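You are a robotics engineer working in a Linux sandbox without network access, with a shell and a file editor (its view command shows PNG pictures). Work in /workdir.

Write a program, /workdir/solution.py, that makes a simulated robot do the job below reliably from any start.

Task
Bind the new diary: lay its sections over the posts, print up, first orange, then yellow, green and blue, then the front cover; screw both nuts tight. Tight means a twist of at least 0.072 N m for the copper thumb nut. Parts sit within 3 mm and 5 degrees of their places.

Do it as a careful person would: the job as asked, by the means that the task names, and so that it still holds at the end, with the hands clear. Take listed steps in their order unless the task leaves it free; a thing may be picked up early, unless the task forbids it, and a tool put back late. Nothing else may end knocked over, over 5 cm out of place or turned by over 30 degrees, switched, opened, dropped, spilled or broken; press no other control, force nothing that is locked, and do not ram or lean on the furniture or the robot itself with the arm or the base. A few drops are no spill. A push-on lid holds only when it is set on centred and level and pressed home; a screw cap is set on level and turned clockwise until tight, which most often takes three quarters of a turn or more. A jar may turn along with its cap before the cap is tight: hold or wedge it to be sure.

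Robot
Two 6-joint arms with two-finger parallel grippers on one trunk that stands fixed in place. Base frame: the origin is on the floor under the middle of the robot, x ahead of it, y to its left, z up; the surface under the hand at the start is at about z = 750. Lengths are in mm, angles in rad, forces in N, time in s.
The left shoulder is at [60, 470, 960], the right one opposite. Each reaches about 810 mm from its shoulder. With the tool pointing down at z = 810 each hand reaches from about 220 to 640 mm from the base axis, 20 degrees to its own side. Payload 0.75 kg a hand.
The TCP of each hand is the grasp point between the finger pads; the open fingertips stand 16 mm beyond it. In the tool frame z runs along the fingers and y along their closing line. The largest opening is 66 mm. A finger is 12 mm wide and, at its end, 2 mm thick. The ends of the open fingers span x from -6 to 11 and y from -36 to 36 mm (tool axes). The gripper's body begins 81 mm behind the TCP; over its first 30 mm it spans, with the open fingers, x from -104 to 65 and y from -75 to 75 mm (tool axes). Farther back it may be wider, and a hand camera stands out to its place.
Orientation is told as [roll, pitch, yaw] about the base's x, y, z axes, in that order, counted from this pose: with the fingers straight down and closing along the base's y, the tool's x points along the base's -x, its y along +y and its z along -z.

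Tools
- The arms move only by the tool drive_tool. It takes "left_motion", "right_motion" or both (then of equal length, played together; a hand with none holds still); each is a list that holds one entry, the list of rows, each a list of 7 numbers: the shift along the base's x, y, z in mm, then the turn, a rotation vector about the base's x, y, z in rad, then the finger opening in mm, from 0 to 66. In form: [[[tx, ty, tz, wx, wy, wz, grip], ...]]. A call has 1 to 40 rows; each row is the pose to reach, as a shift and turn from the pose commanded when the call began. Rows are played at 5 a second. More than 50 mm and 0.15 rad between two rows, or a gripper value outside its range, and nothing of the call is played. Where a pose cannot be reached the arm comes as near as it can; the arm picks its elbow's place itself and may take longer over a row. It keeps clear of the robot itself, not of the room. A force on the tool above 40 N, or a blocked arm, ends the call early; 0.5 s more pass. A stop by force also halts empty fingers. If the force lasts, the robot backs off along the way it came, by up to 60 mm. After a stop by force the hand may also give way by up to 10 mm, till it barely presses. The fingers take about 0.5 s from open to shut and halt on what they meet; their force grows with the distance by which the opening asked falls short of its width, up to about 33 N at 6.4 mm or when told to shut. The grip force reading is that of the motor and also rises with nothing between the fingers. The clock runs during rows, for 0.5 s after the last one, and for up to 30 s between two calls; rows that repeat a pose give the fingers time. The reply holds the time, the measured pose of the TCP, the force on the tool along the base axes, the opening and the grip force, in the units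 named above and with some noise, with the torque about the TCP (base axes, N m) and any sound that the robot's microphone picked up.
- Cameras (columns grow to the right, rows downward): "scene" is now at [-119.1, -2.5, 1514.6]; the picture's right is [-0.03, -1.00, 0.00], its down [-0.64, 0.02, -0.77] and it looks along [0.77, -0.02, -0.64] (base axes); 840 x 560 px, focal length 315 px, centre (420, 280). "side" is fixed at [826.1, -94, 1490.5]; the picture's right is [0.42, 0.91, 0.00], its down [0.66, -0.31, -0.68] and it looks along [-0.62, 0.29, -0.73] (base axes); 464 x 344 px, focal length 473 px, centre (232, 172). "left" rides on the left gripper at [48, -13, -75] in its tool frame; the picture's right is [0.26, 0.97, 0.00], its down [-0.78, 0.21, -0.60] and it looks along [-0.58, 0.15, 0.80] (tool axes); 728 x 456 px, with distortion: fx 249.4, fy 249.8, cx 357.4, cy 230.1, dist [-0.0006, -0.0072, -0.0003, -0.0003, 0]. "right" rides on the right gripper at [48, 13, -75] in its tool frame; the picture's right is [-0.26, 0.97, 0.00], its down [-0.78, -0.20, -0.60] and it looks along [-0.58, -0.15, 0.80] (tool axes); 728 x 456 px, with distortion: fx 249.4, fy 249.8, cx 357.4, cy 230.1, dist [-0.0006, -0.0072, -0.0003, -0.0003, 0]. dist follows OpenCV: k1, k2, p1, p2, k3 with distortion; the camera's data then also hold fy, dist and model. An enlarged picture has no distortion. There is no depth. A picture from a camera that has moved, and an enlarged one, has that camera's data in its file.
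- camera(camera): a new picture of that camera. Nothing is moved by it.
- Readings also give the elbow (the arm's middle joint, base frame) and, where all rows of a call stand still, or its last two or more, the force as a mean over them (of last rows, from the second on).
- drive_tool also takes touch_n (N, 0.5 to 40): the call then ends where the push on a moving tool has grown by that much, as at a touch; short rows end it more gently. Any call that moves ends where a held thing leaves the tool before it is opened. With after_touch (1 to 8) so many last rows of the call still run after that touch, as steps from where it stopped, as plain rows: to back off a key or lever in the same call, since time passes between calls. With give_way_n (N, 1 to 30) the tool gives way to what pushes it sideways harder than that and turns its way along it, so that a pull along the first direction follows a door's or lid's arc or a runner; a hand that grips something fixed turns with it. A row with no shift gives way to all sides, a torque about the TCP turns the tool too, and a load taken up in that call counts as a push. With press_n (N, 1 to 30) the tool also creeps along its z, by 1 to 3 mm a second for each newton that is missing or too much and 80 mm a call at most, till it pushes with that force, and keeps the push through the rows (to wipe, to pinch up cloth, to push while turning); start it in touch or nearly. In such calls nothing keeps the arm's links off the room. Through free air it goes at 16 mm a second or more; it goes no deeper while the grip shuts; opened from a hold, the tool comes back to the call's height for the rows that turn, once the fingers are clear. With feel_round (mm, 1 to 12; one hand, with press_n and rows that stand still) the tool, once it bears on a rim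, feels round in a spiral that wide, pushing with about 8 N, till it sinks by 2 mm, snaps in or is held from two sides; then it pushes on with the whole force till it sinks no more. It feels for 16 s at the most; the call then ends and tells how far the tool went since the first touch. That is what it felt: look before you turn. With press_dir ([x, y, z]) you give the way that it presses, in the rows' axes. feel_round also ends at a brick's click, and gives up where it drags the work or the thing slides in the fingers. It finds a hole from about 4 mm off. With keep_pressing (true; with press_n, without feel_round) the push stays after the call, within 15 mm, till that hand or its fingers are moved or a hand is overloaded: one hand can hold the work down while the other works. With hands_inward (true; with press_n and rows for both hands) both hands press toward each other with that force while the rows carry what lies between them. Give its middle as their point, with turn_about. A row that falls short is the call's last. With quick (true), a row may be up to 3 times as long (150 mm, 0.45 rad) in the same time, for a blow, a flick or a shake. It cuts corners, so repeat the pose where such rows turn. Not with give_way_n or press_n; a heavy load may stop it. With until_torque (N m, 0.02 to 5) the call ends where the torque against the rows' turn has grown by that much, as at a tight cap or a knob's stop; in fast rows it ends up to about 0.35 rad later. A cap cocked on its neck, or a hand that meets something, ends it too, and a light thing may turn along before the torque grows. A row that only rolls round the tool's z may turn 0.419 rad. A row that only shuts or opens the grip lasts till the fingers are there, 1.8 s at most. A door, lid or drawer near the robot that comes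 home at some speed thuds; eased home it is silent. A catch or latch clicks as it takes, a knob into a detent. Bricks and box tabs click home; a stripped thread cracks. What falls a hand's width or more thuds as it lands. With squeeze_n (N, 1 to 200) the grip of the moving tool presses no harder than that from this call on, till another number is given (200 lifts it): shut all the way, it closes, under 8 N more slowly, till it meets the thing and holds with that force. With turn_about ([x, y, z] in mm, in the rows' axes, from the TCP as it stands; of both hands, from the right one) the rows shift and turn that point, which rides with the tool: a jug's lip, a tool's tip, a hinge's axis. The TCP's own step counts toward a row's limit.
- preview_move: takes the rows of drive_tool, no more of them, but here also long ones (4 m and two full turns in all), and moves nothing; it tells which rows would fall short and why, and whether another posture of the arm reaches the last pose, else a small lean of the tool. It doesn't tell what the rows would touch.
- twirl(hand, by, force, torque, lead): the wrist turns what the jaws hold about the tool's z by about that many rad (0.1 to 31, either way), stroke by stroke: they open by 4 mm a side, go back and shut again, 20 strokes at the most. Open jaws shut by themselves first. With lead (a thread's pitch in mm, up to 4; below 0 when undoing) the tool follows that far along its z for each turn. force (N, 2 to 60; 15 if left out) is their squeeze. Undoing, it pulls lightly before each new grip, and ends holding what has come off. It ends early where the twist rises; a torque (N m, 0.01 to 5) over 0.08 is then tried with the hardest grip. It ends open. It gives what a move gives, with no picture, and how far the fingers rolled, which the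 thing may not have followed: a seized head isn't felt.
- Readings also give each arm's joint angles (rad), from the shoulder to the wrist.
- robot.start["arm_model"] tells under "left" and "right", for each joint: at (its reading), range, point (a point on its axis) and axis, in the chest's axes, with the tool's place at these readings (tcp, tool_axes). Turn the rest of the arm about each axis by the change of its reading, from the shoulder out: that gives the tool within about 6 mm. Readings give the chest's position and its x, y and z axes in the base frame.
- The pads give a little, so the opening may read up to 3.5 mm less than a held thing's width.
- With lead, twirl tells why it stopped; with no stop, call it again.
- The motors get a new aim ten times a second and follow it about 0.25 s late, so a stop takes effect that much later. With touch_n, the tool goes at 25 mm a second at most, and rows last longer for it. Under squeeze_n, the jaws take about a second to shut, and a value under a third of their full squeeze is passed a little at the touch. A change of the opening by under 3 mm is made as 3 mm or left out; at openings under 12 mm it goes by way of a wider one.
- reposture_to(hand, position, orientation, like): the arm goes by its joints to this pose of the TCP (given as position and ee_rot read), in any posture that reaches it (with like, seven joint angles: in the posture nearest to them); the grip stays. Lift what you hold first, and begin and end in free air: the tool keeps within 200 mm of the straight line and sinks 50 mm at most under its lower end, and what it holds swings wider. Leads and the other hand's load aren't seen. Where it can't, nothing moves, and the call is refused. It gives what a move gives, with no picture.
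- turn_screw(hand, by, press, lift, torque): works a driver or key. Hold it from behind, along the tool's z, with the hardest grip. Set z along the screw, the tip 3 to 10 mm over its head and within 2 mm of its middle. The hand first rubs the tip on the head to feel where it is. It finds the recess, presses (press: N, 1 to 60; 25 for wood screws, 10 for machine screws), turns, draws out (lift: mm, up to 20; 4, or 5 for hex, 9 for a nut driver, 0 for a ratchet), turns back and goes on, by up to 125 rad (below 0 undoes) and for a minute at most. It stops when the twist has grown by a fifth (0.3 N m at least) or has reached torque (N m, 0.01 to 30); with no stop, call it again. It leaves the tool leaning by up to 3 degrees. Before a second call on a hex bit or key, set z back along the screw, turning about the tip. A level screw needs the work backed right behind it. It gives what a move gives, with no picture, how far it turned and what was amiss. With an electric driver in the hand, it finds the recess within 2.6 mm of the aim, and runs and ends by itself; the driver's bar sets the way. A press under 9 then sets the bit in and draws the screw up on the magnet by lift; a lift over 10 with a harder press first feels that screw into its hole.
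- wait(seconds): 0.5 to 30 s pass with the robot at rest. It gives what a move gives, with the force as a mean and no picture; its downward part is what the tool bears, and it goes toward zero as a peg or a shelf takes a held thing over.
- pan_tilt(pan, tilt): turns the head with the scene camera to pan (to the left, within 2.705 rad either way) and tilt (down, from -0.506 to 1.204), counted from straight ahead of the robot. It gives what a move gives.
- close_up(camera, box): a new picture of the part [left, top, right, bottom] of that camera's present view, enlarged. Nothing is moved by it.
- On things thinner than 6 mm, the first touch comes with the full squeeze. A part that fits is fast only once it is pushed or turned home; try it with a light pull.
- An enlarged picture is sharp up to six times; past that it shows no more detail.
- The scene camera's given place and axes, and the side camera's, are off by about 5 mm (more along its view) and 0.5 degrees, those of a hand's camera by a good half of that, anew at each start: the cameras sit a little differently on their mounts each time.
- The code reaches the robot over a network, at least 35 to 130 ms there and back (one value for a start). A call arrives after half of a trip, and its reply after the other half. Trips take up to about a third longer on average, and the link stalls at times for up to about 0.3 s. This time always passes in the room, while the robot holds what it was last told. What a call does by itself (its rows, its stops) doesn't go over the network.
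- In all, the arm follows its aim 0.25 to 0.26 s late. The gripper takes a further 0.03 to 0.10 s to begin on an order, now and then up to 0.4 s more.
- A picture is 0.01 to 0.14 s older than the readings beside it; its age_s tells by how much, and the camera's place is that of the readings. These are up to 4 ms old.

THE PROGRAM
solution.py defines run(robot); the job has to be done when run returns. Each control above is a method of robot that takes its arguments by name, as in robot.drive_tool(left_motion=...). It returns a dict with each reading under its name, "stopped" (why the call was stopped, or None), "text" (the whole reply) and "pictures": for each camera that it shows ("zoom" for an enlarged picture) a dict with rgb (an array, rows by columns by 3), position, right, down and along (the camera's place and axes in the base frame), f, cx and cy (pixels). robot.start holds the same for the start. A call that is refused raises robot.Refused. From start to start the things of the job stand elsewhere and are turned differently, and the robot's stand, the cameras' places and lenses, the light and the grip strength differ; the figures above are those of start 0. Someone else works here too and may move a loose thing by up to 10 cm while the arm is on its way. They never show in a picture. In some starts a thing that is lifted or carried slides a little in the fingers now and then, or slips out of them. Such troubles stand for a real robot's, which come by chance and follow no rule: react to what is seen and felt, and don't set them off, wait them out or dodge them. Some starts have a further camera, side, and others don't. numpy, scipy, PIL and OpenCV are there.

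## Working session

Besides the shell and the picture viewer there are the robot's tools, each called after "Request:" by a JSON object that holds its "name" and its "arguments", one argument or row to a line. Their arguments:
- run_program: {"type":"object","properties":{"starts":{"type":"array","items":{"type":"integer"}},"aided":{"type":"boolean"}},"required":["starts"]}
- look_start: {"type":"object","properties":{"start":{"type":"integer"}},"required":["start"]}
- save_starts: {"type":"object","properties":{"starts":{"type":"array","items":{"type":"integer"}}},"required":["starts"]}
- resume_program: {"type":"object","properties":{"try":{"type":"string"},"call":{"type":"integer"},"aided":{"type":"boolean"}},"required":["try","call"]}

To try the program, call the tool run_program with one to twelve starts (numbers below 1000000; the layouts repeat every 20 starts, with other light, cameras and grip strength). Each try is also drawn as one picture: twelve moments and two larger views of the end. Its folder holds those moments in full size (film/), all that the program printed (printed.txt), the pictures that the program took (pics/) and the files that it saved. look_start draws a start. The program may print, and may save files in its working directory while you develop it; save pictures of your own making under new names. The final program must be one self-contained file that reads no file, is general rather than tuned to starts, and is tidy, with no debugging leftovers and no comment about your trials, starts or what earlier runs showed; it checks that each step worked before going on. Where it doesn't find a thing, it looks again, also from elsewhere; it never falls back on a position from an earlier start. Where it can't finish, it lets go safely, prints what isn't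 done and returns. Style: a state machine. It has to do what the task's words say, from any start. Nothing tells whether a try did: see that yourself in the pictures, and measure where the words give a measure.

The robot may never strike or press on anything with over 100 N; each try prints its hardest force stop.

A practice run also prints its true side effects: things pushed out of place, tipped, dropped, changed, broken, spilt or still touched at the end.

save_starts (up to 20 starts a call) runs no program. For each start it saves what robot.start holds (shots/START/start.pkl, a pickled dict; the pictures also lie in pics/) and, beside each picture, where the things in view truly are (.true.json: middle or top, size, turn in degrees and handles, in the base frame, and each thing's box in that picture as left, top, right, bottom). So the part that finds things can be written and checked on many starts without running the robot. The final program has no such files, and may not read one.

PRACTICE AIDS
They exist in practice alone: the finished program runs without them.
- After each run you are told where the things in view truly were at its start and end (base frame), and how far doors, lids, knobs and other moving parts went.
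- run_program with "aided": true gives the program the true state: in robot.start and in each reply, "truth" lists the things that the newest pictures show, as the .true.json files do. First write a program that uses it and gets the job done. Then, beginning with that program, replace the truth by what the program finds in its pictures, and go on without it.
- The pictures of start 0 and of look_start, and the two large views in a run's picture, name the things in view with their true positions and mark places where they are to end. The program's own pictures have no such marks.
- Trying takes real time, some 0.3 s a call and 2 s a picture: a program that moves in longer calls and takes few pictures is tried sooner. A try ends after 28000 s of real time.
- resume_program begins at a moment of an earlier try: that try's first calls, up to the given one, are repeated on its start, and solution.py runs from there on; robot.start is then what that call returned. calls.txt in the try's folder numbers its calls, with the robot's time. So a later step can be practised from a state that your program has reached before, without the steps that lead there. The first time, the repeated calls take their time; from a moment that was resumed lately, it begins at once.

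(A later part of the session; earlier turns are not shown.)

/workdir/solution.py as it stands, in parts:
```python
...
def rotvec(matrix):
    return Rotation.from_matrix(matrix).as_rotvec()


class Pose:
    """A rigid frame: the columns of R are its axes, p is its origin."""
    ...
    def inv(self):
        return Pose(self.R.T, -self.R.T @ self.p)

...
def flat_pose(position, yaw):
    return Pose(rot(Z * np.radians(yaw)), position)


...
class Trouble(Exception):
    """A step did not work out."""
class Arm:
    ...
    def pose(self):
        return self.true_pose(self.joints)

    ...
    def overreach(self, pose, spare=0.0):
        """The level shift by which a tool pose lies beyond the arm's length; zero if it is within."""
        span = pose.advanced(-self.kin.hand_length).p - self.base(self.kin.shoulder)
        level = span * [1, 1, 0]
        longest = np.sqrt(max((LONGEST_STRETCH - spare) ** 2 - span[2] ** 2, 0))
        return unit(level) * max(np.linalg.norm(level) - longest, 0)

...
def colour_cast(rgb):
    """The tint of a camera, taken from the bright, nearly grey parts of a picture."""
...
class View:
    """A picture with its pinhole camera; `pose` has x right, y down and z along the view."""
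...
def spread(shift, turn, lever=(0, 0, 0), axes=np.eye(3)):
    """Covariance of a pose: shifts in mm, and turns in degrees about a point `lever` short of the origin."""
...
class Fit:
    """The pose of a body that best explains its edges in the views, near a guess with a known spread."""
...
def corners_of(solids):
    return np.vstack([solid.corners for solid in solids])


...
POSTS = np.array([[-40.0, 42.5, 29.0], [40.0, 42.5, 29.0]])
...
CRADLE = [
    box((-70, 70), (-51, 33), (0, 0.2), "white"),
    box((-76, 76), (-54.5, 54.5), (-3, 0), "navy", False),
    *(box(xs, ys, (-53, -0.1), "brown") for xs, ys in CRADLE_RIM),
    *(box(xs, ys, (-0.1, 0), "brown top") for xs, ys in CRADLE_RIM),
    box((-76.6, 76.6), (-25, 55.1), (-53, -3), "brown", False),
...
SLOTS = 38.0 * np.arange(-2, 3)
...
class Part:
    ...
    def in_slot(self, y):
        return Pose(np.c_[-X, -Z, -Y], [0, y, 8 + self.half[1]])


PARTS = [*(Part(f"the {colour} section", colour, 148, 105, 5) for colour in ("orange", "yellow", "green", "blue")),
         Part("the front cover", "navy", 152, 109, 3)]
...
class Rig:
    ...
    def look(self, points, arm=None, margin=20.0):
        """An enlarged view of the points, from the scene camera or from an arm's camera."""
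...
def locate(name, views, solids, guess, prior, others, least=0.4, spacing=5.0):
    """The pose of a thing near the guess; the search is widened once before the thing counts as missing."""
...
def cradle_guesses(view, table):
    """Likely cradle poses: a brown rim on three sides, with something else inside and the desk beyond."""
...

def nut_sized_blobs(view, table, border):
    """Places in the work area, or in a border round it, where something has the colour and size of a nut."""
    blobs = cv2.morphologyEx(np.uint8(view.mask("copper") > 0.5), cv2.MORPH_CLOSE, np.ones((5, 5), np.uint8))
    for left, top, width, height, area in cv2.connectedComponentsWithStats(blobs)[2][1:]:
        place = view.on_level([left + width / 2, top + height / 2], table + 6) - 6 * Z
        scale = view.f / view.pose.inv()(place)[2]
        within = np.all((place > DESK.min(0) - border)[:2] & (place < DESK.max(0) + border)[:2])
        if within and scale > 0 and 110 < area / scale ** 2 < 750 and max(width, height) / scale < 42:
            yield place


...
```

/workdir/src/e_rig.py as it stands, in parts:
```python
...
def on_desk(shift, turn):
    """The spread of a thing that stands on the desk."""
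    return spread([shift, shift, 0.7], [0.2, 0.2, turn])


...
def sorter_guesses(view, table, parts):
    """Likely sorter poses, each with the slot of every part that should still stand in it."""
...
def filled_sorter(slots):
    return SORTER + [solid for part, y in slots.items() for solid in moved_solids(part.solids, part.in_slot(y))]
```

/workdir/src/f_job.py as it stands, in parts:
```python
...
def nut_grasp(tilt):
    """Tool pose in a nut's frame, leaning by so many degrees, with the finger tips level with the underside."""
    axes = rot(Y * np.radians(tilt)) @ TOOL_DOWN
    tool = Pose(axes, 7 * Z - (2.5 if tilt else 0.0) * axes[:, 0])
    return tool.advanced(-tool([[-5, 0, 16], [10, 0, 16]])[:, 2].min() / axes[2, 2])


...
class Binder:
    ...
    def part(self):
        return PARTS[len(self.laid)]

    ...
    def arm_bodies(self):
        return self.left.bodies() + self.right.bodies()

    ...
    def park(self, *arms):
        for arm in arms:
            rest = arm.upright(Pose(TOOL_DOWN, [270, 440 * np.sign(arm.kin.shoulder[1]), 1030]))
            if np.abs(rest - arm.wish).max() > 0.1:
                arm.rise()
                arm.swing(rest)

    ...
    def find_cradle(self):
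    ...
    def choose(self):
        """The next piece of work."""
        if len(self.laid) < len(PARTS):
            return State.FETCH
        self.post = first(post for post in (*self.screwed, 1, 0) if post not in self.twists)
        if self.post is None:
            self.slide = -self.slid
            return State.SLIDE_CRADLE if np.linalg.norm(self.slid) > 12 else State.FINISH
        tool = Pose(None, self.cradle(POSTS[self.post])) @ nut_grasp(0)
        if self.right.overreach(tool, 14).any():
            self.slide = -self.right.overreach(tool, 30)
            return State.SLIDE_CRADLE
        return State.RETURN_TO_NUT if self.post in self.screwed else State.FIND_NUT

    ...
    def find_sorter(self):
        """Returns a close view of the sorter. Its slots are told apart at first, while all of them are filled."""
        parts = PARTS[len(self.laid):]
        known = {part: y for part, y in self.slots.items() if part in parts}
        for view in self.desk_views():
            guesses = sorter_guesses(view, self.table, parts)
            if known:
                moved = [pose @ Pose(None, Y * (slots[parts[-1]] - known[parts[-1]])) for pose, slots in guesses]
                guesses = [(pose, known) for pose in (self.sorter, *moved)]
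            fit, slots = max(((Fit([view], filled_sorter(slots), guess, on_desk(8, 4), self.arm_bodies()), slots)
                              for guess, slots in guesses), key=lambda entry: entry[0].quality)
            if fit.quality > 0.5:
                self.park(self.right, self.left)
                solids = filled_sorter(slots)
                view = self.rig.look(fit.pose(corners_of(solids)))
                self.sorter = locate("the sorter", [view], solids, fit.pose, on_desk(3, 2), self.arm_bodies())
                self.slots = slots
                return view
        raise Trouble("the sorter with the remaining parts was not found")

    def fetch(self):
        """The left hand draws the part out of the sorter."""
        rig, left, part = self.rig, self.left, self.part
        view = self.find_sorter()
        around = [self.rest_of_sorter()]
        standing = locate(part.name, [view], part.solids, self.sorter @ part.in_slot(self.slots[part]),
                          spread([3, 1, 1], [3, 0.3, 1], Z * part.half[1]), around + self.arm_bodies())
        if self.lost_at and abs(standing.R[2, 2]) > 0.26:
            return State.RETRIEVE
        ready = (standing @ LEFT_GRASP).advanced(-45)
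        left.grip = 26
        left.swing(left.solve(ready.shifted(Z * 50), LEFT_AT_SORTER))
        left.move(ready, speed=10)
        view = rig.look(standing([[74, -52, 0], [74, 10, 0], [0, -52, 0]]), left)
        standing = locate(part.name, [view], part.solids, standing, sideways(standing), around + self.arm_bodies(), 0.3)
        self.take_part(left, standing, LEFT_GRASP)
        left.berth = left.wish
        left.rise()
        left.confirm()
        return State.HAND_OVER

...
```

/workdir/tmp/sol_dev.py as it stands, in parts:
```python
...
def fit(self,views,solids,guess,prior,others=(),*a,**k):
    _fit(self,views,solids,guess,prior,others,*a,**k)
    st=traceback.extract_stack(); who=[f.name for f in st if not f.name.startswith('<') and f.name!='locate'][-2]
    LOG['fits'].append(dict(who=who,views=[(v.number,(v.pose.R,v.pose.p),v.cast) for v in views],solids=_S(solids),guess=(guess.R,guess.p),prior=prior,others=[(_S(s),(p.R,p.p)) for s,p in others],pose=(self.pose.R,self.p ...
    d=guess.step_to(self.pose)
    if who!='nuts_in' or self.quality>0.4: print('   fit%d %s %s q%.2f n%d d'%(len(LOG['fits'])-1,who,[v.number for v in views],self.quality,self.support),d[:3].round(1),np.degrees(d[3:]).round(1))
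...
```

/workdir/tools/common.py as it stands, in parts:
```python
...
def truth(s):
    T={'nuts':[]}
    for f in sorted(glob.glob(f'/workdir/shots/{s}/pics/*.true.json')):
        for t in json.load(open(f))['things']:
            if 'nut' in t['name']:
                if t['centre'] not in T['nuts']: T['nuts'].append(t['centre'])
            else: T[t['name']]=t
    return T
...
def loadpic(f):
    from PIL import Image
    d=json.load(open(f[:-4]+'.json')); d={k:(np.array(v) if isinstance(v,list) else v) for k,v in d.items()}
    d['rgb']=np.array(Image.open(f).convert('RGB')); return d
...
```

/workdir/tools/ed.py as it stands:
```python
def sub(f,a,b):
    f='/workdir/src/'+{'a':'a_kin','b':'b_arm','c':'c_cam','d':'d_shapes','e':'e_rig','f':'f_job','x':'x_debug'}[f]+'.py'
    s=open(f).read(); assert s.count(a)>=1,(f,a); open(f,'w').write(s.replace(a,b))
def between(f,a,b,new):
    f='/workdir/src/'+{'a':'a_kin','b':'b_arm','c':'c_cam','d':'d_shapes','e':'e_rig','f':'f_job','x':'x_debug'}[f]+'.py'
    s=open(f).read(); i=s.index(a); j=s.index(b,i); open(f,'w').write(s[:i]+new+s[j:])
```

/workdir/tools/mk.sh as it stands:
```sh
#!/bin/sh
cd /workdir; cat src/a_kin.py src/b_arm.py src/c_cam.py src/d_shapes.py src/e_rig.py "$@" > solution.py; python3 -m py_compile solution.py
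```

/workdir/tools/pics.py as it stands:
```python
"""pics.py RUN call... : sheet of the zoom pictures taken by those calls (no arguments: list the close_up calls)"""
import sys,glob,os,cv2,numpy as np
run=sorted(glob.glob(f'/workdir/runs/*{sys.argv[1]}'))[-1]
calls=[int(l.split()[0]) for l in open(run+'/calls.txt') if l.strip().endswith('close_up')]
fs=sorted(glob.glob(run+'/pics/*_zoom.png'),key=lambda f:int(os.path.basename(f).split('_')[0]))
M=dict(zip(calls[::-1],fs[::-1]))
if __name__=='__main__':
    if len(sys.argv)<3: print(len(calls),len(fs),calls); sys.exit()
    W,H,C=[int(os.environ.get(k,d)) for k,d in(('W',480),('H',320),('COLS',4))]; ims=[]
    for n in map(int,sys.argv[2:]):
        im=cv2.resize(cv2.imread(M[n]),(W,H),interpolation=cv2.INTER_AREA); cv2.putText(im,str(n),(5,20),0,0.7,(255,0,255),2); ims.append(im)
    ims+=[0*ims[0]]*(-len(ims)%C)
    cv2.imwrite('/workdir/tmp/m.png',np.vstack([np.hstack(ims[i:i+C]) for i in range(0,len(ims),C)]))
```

```bash
cd /workdir && sed -n '/^def sweep/,/^def sorter_guesses/p' src/e_rig.py; nproc; cat > tmp/t48.py <<'E'
import sys,glob,os; sys.path[:0]=['/workdir','/workdir/tools']
from common import loadpic,truth
from solution import *
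from multiprocessing import Pool
np.set_printoptions(precision=0,suppress=True,linewidth=150)
def load(R):
    cast=colour_cast(loadpic(sorted(glob.glob(R+'/pics/*_scene.png'))[1])['rgb'])
    fs=sorted(glob.glob(R+'/pics/*_zoom.png'),key=lambda f:int(os.path.basename(f).split('_')[0]))
    import json
    sc=[f for f in fs[:40] if json.load(open(f[:-4]+'.json'))['position'][0]<0]
    T=truth(int(R.split('start')[1])%20); s=T['letter sorter']; true=flat_pose([*s['centre'][:2],750],s['yaw']+90)
    names=['orange diary section','yellow diary section','green diary section','blue diary section','front cover']
    ys=[int(38*round(true.inv()(T[n]['centre'])[1]/38)) for n in names]
    return [View(loadpic(f),cast) for f in sc[2:4]],true,ys
def one(R):
    (v,close),true,ys=load(R); out=[]
    for g,sl in sorter_guesses(v,750,PARTS):
        f=Fit([v],filled_sorter(sl),g,on_desk(8,4))
        out.append((f.quality,'%s g%s f%s'%('OK ' if list(sl.values())==ys else 'bad',true.inv()(g.p)[:2],true.inv()(f.pose.p)[:2])))
    return R[-13:]+' '+' | '.join('%.2f %s'%o for o in sorted(out,reverse=True))
RUNS=sorted(glob.glob('/workdir/runs/06[016]_*'))
if __name__=='__main__':
    with Pool(4) as p:
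        for l in p.imap(one,RUNS): print(l)
E
OMP_NUM_THREADS=1 timeout 550 python3 tmp/t48.py
```

```text
def sweep(view, points, colours, yaw):
    """For each place on the desk and each colour, how well that colour fits at each of the points."""
    pixels = view.project(DESK[:, None] + flat_pose(None, yaw)(points))
    return np.stack([sample(view.mask(colour, 1.5), pixels) * view.shows(pixels) for colour in colours], axis=1)


def cradle_guesses(view, table):
    """Likely cradle poses: a brown rim on three sides, with something else inside and the desk beyond."""
    rim = [(x, y, 0) for x in (-82, 82) for y in range(-55, 61, 23)] + [(x, 61, 0) for x in range(-60, 61, 24)]
    rest = [(x, y, 0) for x in (-40, 0, 40) for y in (-35, 0, 22)] + [(-20, -75, 0), (0, -75, 0)]
    rest += [(104, y, 0) for y in (-40, 0, 40)] + [(x, 96, 0) for x in (-40, 0, 40)]
    found = []
    for yaw in range(-40, 41, 5):
        brown = sweep(view, np.array(rim + rest) + Z * (table + CRADLE_HEIGHT), ["brown"], yaw)[:, 0]
        score = brown[:, :len(rim)].mean(1) - brown[:, len(rim):].mean(1)
        found.append((score.max(), flat_pose(DESK[score.argmax()] + Z * (table + CRADLE_HEIGHT), yaw)))
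    return [pose for _, pose in sorted(found, key=lambda entry: -entry[0])[:2]]


def sorter_guesses(view, table, parts):
2
/060_start433 0.72 OK  g[-23.  -7.] f[ -3. -10.] | 0.72 OK  g[  2. -12.] f[ -3. -10.] | 0.55 bad g[ 7. 28.] f[-2. 28.]
/060_start434 0.81 OK  g[32. -6.] f[ 1. -2.] | 0.80 OK  g[ 1. -4.] f[ 1. -2.] | 0.60 bad g[-2. 31.] f[ 1. 36.]
/060_start435 0.81 OK  g[-26. -16.] f[ 3. -3.] | 0.81 OK  g[ -2. -10.] f[ 3. -3.] | 0.61 bad g[ 2. 30.] f[ 4. 35.]
/060_start436 0.61 OK  g[-0. -2.] f[16.  2.] | 0.60 OK  g[25.  0.] f[16.  2.] | 0.48 bad g[14. 37.] f[16. 40.]
/060_start437 0.78 OK  g[12. -2.] f[11.  2.] | 0.78 OK  g[-21. -14.] f[11.  2.] | 0.63 bad g[13. 41.] f[12. 41.]
/060_start438 0.75 OK  g[ 6. -2.] f[8. 3.] | 0.54 bad g[ 6. 38.] f[ 8. 41.] | 0.08 bad g[ 160. -488.] f[ 152. -487.]
/060_start439 0.63 OK  g[ 3. 11.] f[-6. 12.] | 0.47 bad g[-29.  44.] f[-6. 50.] | 0.26 bad g[-24. -62.] f[ -6. -66.]
/060_start440 0.78 OK  g[ -4. -11.] f[-5. -9.] | 0.77 OK  g[ 21. -15.] f[-5. -9.] | 0.57 bad g[-11.  23.] f[-6. 29.]
/060_start441 0.52 bad g[-10.  -5.] f[-3. -2.] | 0.46 bad g[-30.  30.] f[-4. 36.] | 0.41 bad g[-20.  30.] f[-4. 36.]
/060_start442 0.73 OK  g[10. -1.] f[10.  0.] | 0.73 OK  g[-15.   5.] f[9. 0.] | 0.56 bad g[ 1. 34.] f[10. 38.]
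/060_start443 0.70 OK  g[-13.  -1.] f[-4.  5.] | 0.70 OK  g[17.  2.] f[-4.  5.] | 0.53 bad g[-10.  39.] f[-4. 43.]
/060_start445 0.80 OK  g[10. 10.] f[ 3. 11.] | 0.61 bad g[  5. -30.] f[  4. -27.] | 0.61 bad g[ 0. 45.] f[ 4. 49.]
061_start1000 0.70 OK  g[ 5. -1.] f[1. 1.] | 0.70 OK  g[30. -4.] f[1. 1.] | 0.56 bad g[-2. 34.] f[ 2. 40.]
061_start1001 0.67 OK  g[ 10. -10.] f[ -1. -10.] | 0.48 bad g[20. 25.] f[-0. 28.] | 0.33 bad g[10. 65.] f[-0. 66.]
061_start1002 0.72 OK  g[-15. -10.] f[-5. -5.] | 0.54 bad g[-9. 29.] f[-5. 33.] | 0.08 bad g[ 233. -504.] f[ 239. -503.]
061_start1003 0.74 OK  g[-20. -25.] f[  8. -13.] | 0.74 OK  g[  5. -18.] f[  8. -13.] | 0.55 bad g[ 9. 22.] f[ 8. 26.]
061_start1004 0.70 OK  g[-3. -7.] f[ 1. -3.] | 0.70 OK  g[-33.  -0.] f[ 1. -3.] | 0.55 bad g[ 4. 33.] f[ 1. 35.]
061_start1005 0.80 OK  g[  0. -15.] f[  1. -11.] | 0.80 OK  g[-25. -25.] f[  1. -11.] | 0.62 bad g[ 5. 25.] f[ 2. 27.]
061_start1006 0.78 OK  g[20. -3.] f[-8.  4.] | 0.77 OK  g[-10.  -1.] f[-8.  4.] | 0.58 bad g[-10.  39.] f[-9. 41.]
061_start1007 0.79 OK  g[-36.  -5.] f[-8.  9.] | 0.78 OK  g[-11.   3.] f[-8.  9.] | 0.60 bad g[-11.  43.] f[-7. 47.]
061_start1008 0.82 OK  g[-26. -11.] f[1. 3.] | 0.81 OK  g[-2. -3.] f[2. 3.] | 0.62 bad g[-1. 37.] f[ 2. 41.]
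061_start1009 0.76 OK  g[23. -3.] f[-7.  4.] | 0.76 OK  g[-7.  1.] f[-7.  4.] | 0.59 bad g[-9. 41.] f[-8. 42.]
066_start1010 0.68 OK  g[-7. -2.] f[-1.  4.] | 0.68 OK  g[-32.   9.] f[-2.  4.] | 0.55 bad g[-6. 38.] f[-2. 42.]
066_start1011 0.69 OK  g[-39.   4.] f[-4. -2.] | 0.69 OK  g[-4. -5.] f[-4. -2.] | 0.56 bad g[-10.  30.] f[-4. 36.]
066_start1012 0.70 OK  g[-0.  3.] f[1. 7.] | 0.69 OK  g[35.  3.] f[2. 7.] | 0.59 bad g[ 4. 44.] f[ 2. 46.]
066_start1013 0.72 OK  g[ 7. -7.] f[ 2. -6.] | 0.52 bad g[ 2. 28.] f[ 2. 33.] | 0.42 bad g[ 3. 68.] f[ 2. 71.]
066_start1014 0.82 OK  g[22. -7.] f[-9. -4.] | 0.81 OK  g[-4. -4.] f[-9. -4.] | 0.60 bad g[-12.  30.] f[-9. 34.]
066_start1015 0.80 OK  g[-2.  5.] f[-4.  6.] | 0.80 OK  g[-37.  -6.] f[-4.  6.] | 0.62 bad g[-3. 40.] f[-4. 44.]
066_start1016 0.71 OK  g[0. 3.] f[1. 7.] | 0.50 bad g[-1. 38.] f[ 0. 45.] | 0.38 bad g[-7. 79.] f[ 0. 82.]
066_start1017 0.82 OK  g[ 1. -1.] f[0. 3.] | 0.82 OK  g[-21. -14.] f[0. 3.] | 0.64 bad g[ 3. 37.] f[ 1. 41.]
066_start1018 0.57 OK  g[ 0. -6.] f[ 2. -3.] | 0.48 bad g[-5. 30.] f[-1. 34.] | 0.13 bad g[ 168. -499.] f[ 168. -512.]
066_start1019 0.52 bad g[-20.  33.] f[ 2. 39.] | 0.31 bad g[-19. -73.] f[  1. -76.] | 0.22 bad g[ -33. -112.] f[ -17. -113.]
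066_start1021 0.59 OK  g[-20.  -5.] f[9. 1.] | 0.58 OK  g[20.  0.] f[10.  1.] | 0.44 bad g[20. 35.] f[ 9. 39.]
```

```bash
cd /workdir && python3 tools/pics.py 066_start1011 | tail -c 330; python3 - <<'E'
import sys; sys.path.insert(0,'/workdir/tools'); sys.argv=['x','066_start1011']
from pics import M
import json,subprocess,os
L=[(n,json.load(open(f[:-4]+'.json'))) for n,f in sorted(M.items())]
hand=[n for n,d in L if d['position'][0]>0 and d['position'][2]<1000 and n>700]
print(hand)
subprocess.run(['python3','tools/pics.py','066_start1011',*map(str,hand[-8:])],env=dict(os.environ,W='400',H='260'))
E
```

```text
615, 616, 652, 667, 670, 671, 689, 702, 720, 729, 741, 753, 765, 783, 796, 809, 822, 839, 840, 844, 846, 848, 850, 852, 854, 857, 859, 861, 863, 865, 868, 870, 874, 875, 877, 879, 881, 884, 886, 888, 890, 892, 894, 897, 899, 901, 903, 905, 908, 910, 914, 915, 917, 919, 922, 924, 926, 928, 930, 933, 935, 937, 939, 941, 944, 946]
[702, 720, 729, 741, 753, 765, 783, 796, 809, 822, 839, 840, 879]
```

View /workdir/tmp/m.png

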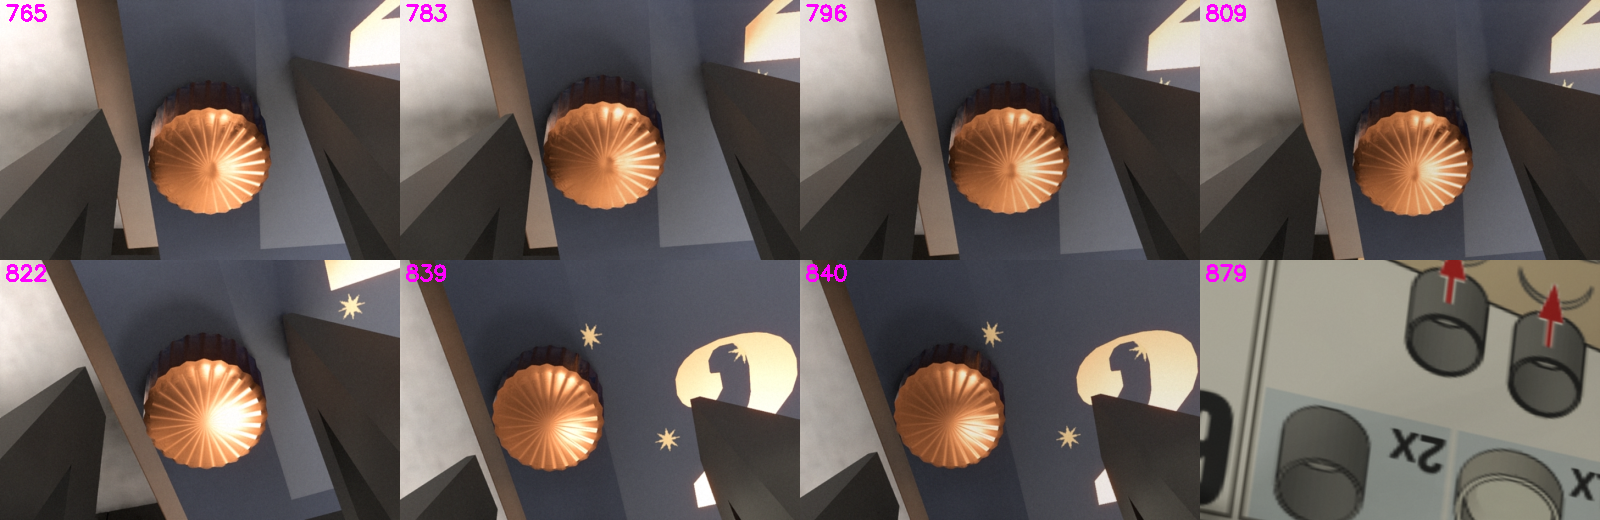

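```bash
cd /workdir && grep -n "^SLOTS" src/*.py && PYTHONPATH=tools python3 - <<'E'
from ed import *
sub('e','''def nut_sized_blobs(view, table, border):''','''def in_sorter(part):
    """The spread of a part that stands in its slot, where it can slide and lean a little."""
    return spread([3, 1, 1], [3, 0.3, 1], Z * part.half[1])


def tell_slots(view, sorter, parts):
    """From a close view, the sorter's pose, which may have been out by whole slots, and the slot of each part."""
    places = (SLOTS[1] - SLOTS[0]) * np.arange(-4, 5)
    seen = np.array([[Fit([view], part.solids, sorter @ part.in_slot(y), in_sorter(part), spacing=10).quality
                      for y in places] for part in parts])
    options = []
    for shift in range(len(places) - len(SLOTS) + 1):
        rows, slots = linear_sum_assignment(-seen[:, shift:shift + len(SLOTS)])
        options.append((seen[rows, shift + slots], places[shift] - SLOTS[0], SLOTS[slots]))
    qualities, shift, slots = max(options, key=lambda option: option[0].sum())
    if qualities.min() < 0.3:
        raise Trouble("not every part is seen in the sorter")
    return sorter @ Pose(None, shift * Y), dict(zip(parts, slots))


def nut_sized_blobs(view, table, border):''')
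between('f','''            if fit.quality > 0.5:
                self.park(self.right, self.left)''','''    def fetch(self):''','''            if fit.quality > 0.42:
                self.park(self.right, self.left)
                close = self.rig.look(fit.pose(corners_of(filled_sorter(slots))))
                with suppress(Trouble):
                    pose, slots = (fit.pose, known) if known else tell_slots(close, fit.pose, parts)
                    self.sorter = locate("the sorter", [close], filled_sorter(slots), pose, on_desk(3, 2),
                                         self.arm_bodies())
                    self.slots = slots
                    return close
        raise Trouble("the sorter with the remaining parts was not found")

''')
sub('f','''self.sorter @ part.in_slot(self.slots[part]),
                          spread([3, 1, 1], [3, 0.3, 1], Z * part.half[1]), around + self.arm_bodies())''','''self.sorter @ part.in_slot(self.slots[part]),
                          in_sorter(part), around + self.arm_bodies())''')
sub('f','''        tool = Pose(None, self.cradle(POSTS[self.post])) @ nut_grasp(0)
        if self.right.overreach(tool, 14)''','''        self.find_cradle()    # it may have turned along with a tight nut
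        tool = Pose(None, self.cradle(POSTS[self.post])) @ nut_grasp(0)
        if self.right.overreach(tool, 14)''')
E
tools/mk.sh src/f_job.py; cat > tmp/t49.py <<'E'
import sys; sys.path[:0]=['/workdir/tmp']
from t48 import *
import solution,time
def one(R):
    (v,close),true,ys=load(R)
    f,sl=max(((Fit([v],filled_sorter(sl),g,on_desk(8,4)),sl) for g,sl in sorter_guesses(v,750,PARTS)),key=lambda e:e[0].quality)
    Q=[]; lsa=linear_sum_assignment
    def spy(m): Q.append(-m); return lsa(m)
    solution.linear_sum_assignment=spy; t=time.process_time()
    try: pose,slots=tell_slots(close,f.pose,PARTS); res='OK ' if list(slots.values())==ys else 'BAD'
    except Trouble: res='none'; pose=f.pose
    solution.linear_sum_assignment=lsa
    S=np.hstack([Q[0][:,:4],Q[4]]); top=np.sort(S,1)
    return '%s %.2f f%d %s %s best %s second %s %.1fs'%(R[-9:],f.quality,close.f,res,true.inv()(pose.p)[:2],(100*top[:,-1]),(100*top[:,-2]),time.process_time()-t)
if __name__=='__main__':
    with Pool(2) as p:
        for l in p.imap(one,RUNS): print(l,flush=True)
E
OMP_NUM_THREADS=1 timeout 560 python3 tmp/t49.py
```

```text
src/d_shapes.py:59:SLOTS = 38.0 * np.arange(-2, 3)
_start433 0.72 f2176 OK  [ -3. -10.] best [100. 100. 100. 100.  74.] second [38. 76. 62. 77. 73.] 7.4s
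_start434 0.81 f1891 OK  [ 1. -2.] best [76. 72. 66. 77. 74.] second [32. 32. 32. 32. 68.] 7.7s
_start435 0.81 f2212 OK  [ 3. -3.] best [79. 65. 64. 79. 80.] second [33. 33. 33. 33. 67.] 8.8s
_start436 0.61 f2266 OK  [16.  2.] best [94. 74. 64. 78. 82.] second [36. 54. 54. 54. 79.] 8.0s
_start437 0.78 f1927 OK  [11.  2.] best [76. 64. 66. 73. 74.] second [29. 32. 32. 32. 71.] 7.9s
_start438 0.75 f2082 OK  [8. 3.] best [86. 76. 63. 79. 84.] second [34. 63. 63. 63. 80.] 7.8s
_start439 0.63 f2058 OK  [-6. 12.] best [79. 75. 56. 78. 83.] second [32. 48. 48. 48. 77.] 6.5s
_start440 0.78 f2184 OK  [-5. -9.] best [72. 66. 59. 71. 71.] second [32. 32. 32. 32. 68.] 7.4s
_start441 0.52 f1892 OK  [-3. -2.] best [77. 67. 47. 73. 85.] second [29. 36. 36. 36. 69.] 6.3s
_start442 0.73 f2100 OK  [10.  0.] best [72. 75. 76. 78. 84.] second [34. 34. 33. 34. 74.] 7.2s
_start443 0.70 f1916 OK  [-4.  5.] best [79. 65. 65. 74. 78.] second [27. 33. 33. 33. 76.] 6.9s
_start445 0.80 f2305 OK  [ 3. 11.] best [77. 73. 63. 77. 73.] second [33. 34. 34. 37. 72.] 7.7s
start1000 0.70 f2175 OK  [1. 1.] best [79. 63. 65. 71. 68.] second [26. 34. 34. 34. 67.] 7.3s
start1001 0.67 f2122 OK  [ -1. -10.] best [63. 74. 53. 78. 91.] second [32. 33. 33. 33. 73.] 6.7s
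start1002 0.72 f2021 OK  [-5. -5.] best [65. 69. 76. 75. 80.] second [36. 36. 30. 36. 69.] 6.3s
start1003 0.74 f2105 OK  [  8. -13.] best [82. 74. 65. 76. 80.] second [30. 33. 33. 37. 79.] 7.0s
start1004 0.70 f1879 OK  [ 1. -3.] best [75. 74. 76. 70. 76.] second [27. 32. 32. 32. 75.] 6.5s
start1005 0.80 f2302 OK  [  1. -11.] best [77. 76. 63. 77. 78.] second [33. 33. 33. 33. 68.] 6.8s
start1006 0.78 f2096 OK  [-8.  4.] best [77. 65. 64. 73. 74.] second [27. 31. 31. 31. 67.] 6.9s
start1007 0.79 f2049 OK  [-8.  9.] best [77. 72. 59. 78. 79.] second [33. 33. 33. 43. 76.] 6.5s
start1008 0.82 f2067 OK  [1. 3.] best [77. 68. 66. 74. 74.] second [35. 33. 45. 33. 68.] 7.1s
start1009 0.76 f2034 OK  [-7.  4.] best [78. 74. 69. 79. 82.] second [33. 33. 33. 32. 80.] 6.3s
start1010 0.68 f2057 OK  [-1.  4.] best [75. 70. 75. 74. 82.] second [33. 33. 33. 32. 77.] 7.3s
start1011 0.69 f1902 OK  [-4. -2.] best [74. 71. 79. 74. 81.] second [32. 32. 32. 32. 77.] 6.2s
start1012 0.70 f2076 OK  [1. 7.] best [69. 65. 62. 68. 69.] second [31. 33. 33. 33. 68.] 7.2s
start1013 0.72 f2187 OK  [ 2. -6.] best [76. 74. 66. 76. 83.] second [36. 66. 63. 66. 76.] 7.0s
start1014 0.82 f2124 OK  [-9. -4.] best [76. 72. 65. 76. 76.] second [32. 33. 33. 34. 70.] 6.9s
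start1015 0.80 f2231 OK  [-4.  6.] best [78. 70. 65. 75. 80.] second [31. 33. 33. 33. 65.] 7.3s
start1016 0.71 f2246 OK  [1. 7.] best [90. 70. 64. 73. 81.] second [36. 55. 55. 55. 81.] 6.2s
start1017 0.82 f1942 OK  [0. 3.] best [80. 69. 66. 78. 72.] second [33. 34. 34. 34. 71.] 7.3s
start1018 0.57 f2082 OK  [ 2. -3.] best [75. 63. 63. 67. 81.] second [30. 61. 58. 63. 77.] 6.3s
start1019 0.52 f2043 OK  [2. 1.] best [65. 77. 57. 79. 86.] second [33. 34. 34. 34. 69.] 6.7s
start1021 0.59 f2174 OK  [9. 1.] best [75. 73. 50. 77. 71.] second [28. 31. 31. 31. 63.] 6.5s
```

```bash
cd /workdir && cat > tmp/t50.py <<'E'
import sys; sys.path[:0]=['/workdir','/workdir/tools']
sys.argv=['x','066_start1011']
from pics import M,run as RUN
from common import loadpic
from solution import *
cast=colour_cast(loadpic(RUN+'/pics/007_scene.png')['rgb']); v=View(loadpic(M[844]),cast)
laid=[Pose(None,[0,POSTS[0,1]-p.holes[0,1],5*i+p.half[2]]) for i,p in enumerate(PARTS)]
for g in [flat_pose([297,-160,803],-3),*cradle_guesses(v,750)]:
    f=Fit([v],CRADLE,g,on_desk(8,4),[(p.solids,g@q) for p,q in zip(PARTS,laid)])
    print(round(f.quality,2),f.pose(POSTS)[:,:2].round(1).tolist(),np.degrees(rotvec(f.pose.R))[2].round(1))
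E
python3 tmp/t50.py; awk 'length>120' solution.py | wc -l; mkdir -p tmp/keep/src_v14 && cp src/* tmp/keep/src_v14/; cp solution.py tmp/keep/final_v14.py
```

```text
0.63 [[253.7, -114.9], [333.2, -106.0]] 6.3
0.61 [[254.7, -115.0], [334.2, -105.8]] 6.6
0.62 [[254.4, -115.7], [333.8, -105.5]] 7.3
0
```

```bash
cd /workdir && cat > tmp/t51.py <<'E'
import sys,json; sys.path[:0]=['/workdir/tmp']
from t48 import *
laid=[Pose(None,[0,POSTS[0,1]-p.holes[0,1],5*i+p.half[2]]) for i,p in enumerate(PARTS)]
def one(R):
    cast=colour_cast(loadpic(sorted(glob.glob(R+'/pics/*_scene.png'))[1])['rgb'])
    fs=sorted(glob.glob(R+'/pics/*_zoom.png'),key=lambda f:int(os.path.basename(f).split('_')[0]))
    J=[(f,json.load(open(f[:-4]+'.json'))) for f in fs]
    sc=[(f,d['f']) for f,d in J if d['position'][0]<0]; f0=sc[2][1]
    v=View(loadpic([f for f,ff in sc if abs(ff-f0)<0.06*f0][-1]),cast)
    c=truth(int(R.split('start')[1])%20)['binding cradle']['centre']; g0=flat_pose([c[0]-3,c[1]-4,803],0)
    F=[Fit([v],CRADLE,g,on_desk(8,4),[(p.solids,g@q) for p,q in zip(PARTS,laid)]) for g in [g0,*cradle_guesses(v,750)]]
    f=max(F,key=lambda f:f.quality)
    return '%s %.2f/%.2f %.1f'%(R[-4:],f.quality,F[0].quality,np.linalg.norm(f.pose(POSTS)-F[0].pose(POSTS),axis=1).max())
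if __name__=='__main__':
    with Pool(2) as p: print(' | '.join(p.imap(one,RUNS)))
E
OMP_NUM_THREADS=1 timeout 560 python3 tmp/t51.py
```

```text
t433 0.63/0.63 0.0 | t434 0.65/0.62 0.2 | t435 0.75/0.75 0.0 | t436 0.70/0.70 0.0 | t437 0.64/0.64 0.0 | t438 0.86/0.86 0.0 | t439 0.74/0.74 0.0 | t440 0.66/0.58 0.4 | t441 0.78/0.78 0.0 | t442 0.79/0.79 0.0 | t443 0.66/0.54 0.7 | t445 0.73/0.59 0.4 | 1000 0.64/0.61 0.3 | 1001 0.75/0.75 0.0 | 1002 0.69/0.60 0.1 | 1003 0.66/0.54 0.1 | 1004 0.87/0.87 0.0 | 1005 0.78/0.59 0.5 | 1006 0.59/0.59 0.0 | 1007 0.87/0.81 0.2 | 1008 0.81/0.81 0.0 | 1009 0.75/0.71 0.3 | 1010 0.85/0.85 0.0 | 1011 0.67/0.67 0.0 | 1012 0.78/0.78 0.0 | 1013 0.81/0.81 0.0 | 1014 0.67/0.67 0.0 | 1015 0.76/0.76 0.0 | 1016 0.71/0.71 0.0 | 1017 0.84/0.84 0.0 | 1018 0.75/0.75 0.0 | 1019 0.82/0.77 0.1 | 1021 0.78/0.78 0.0
```

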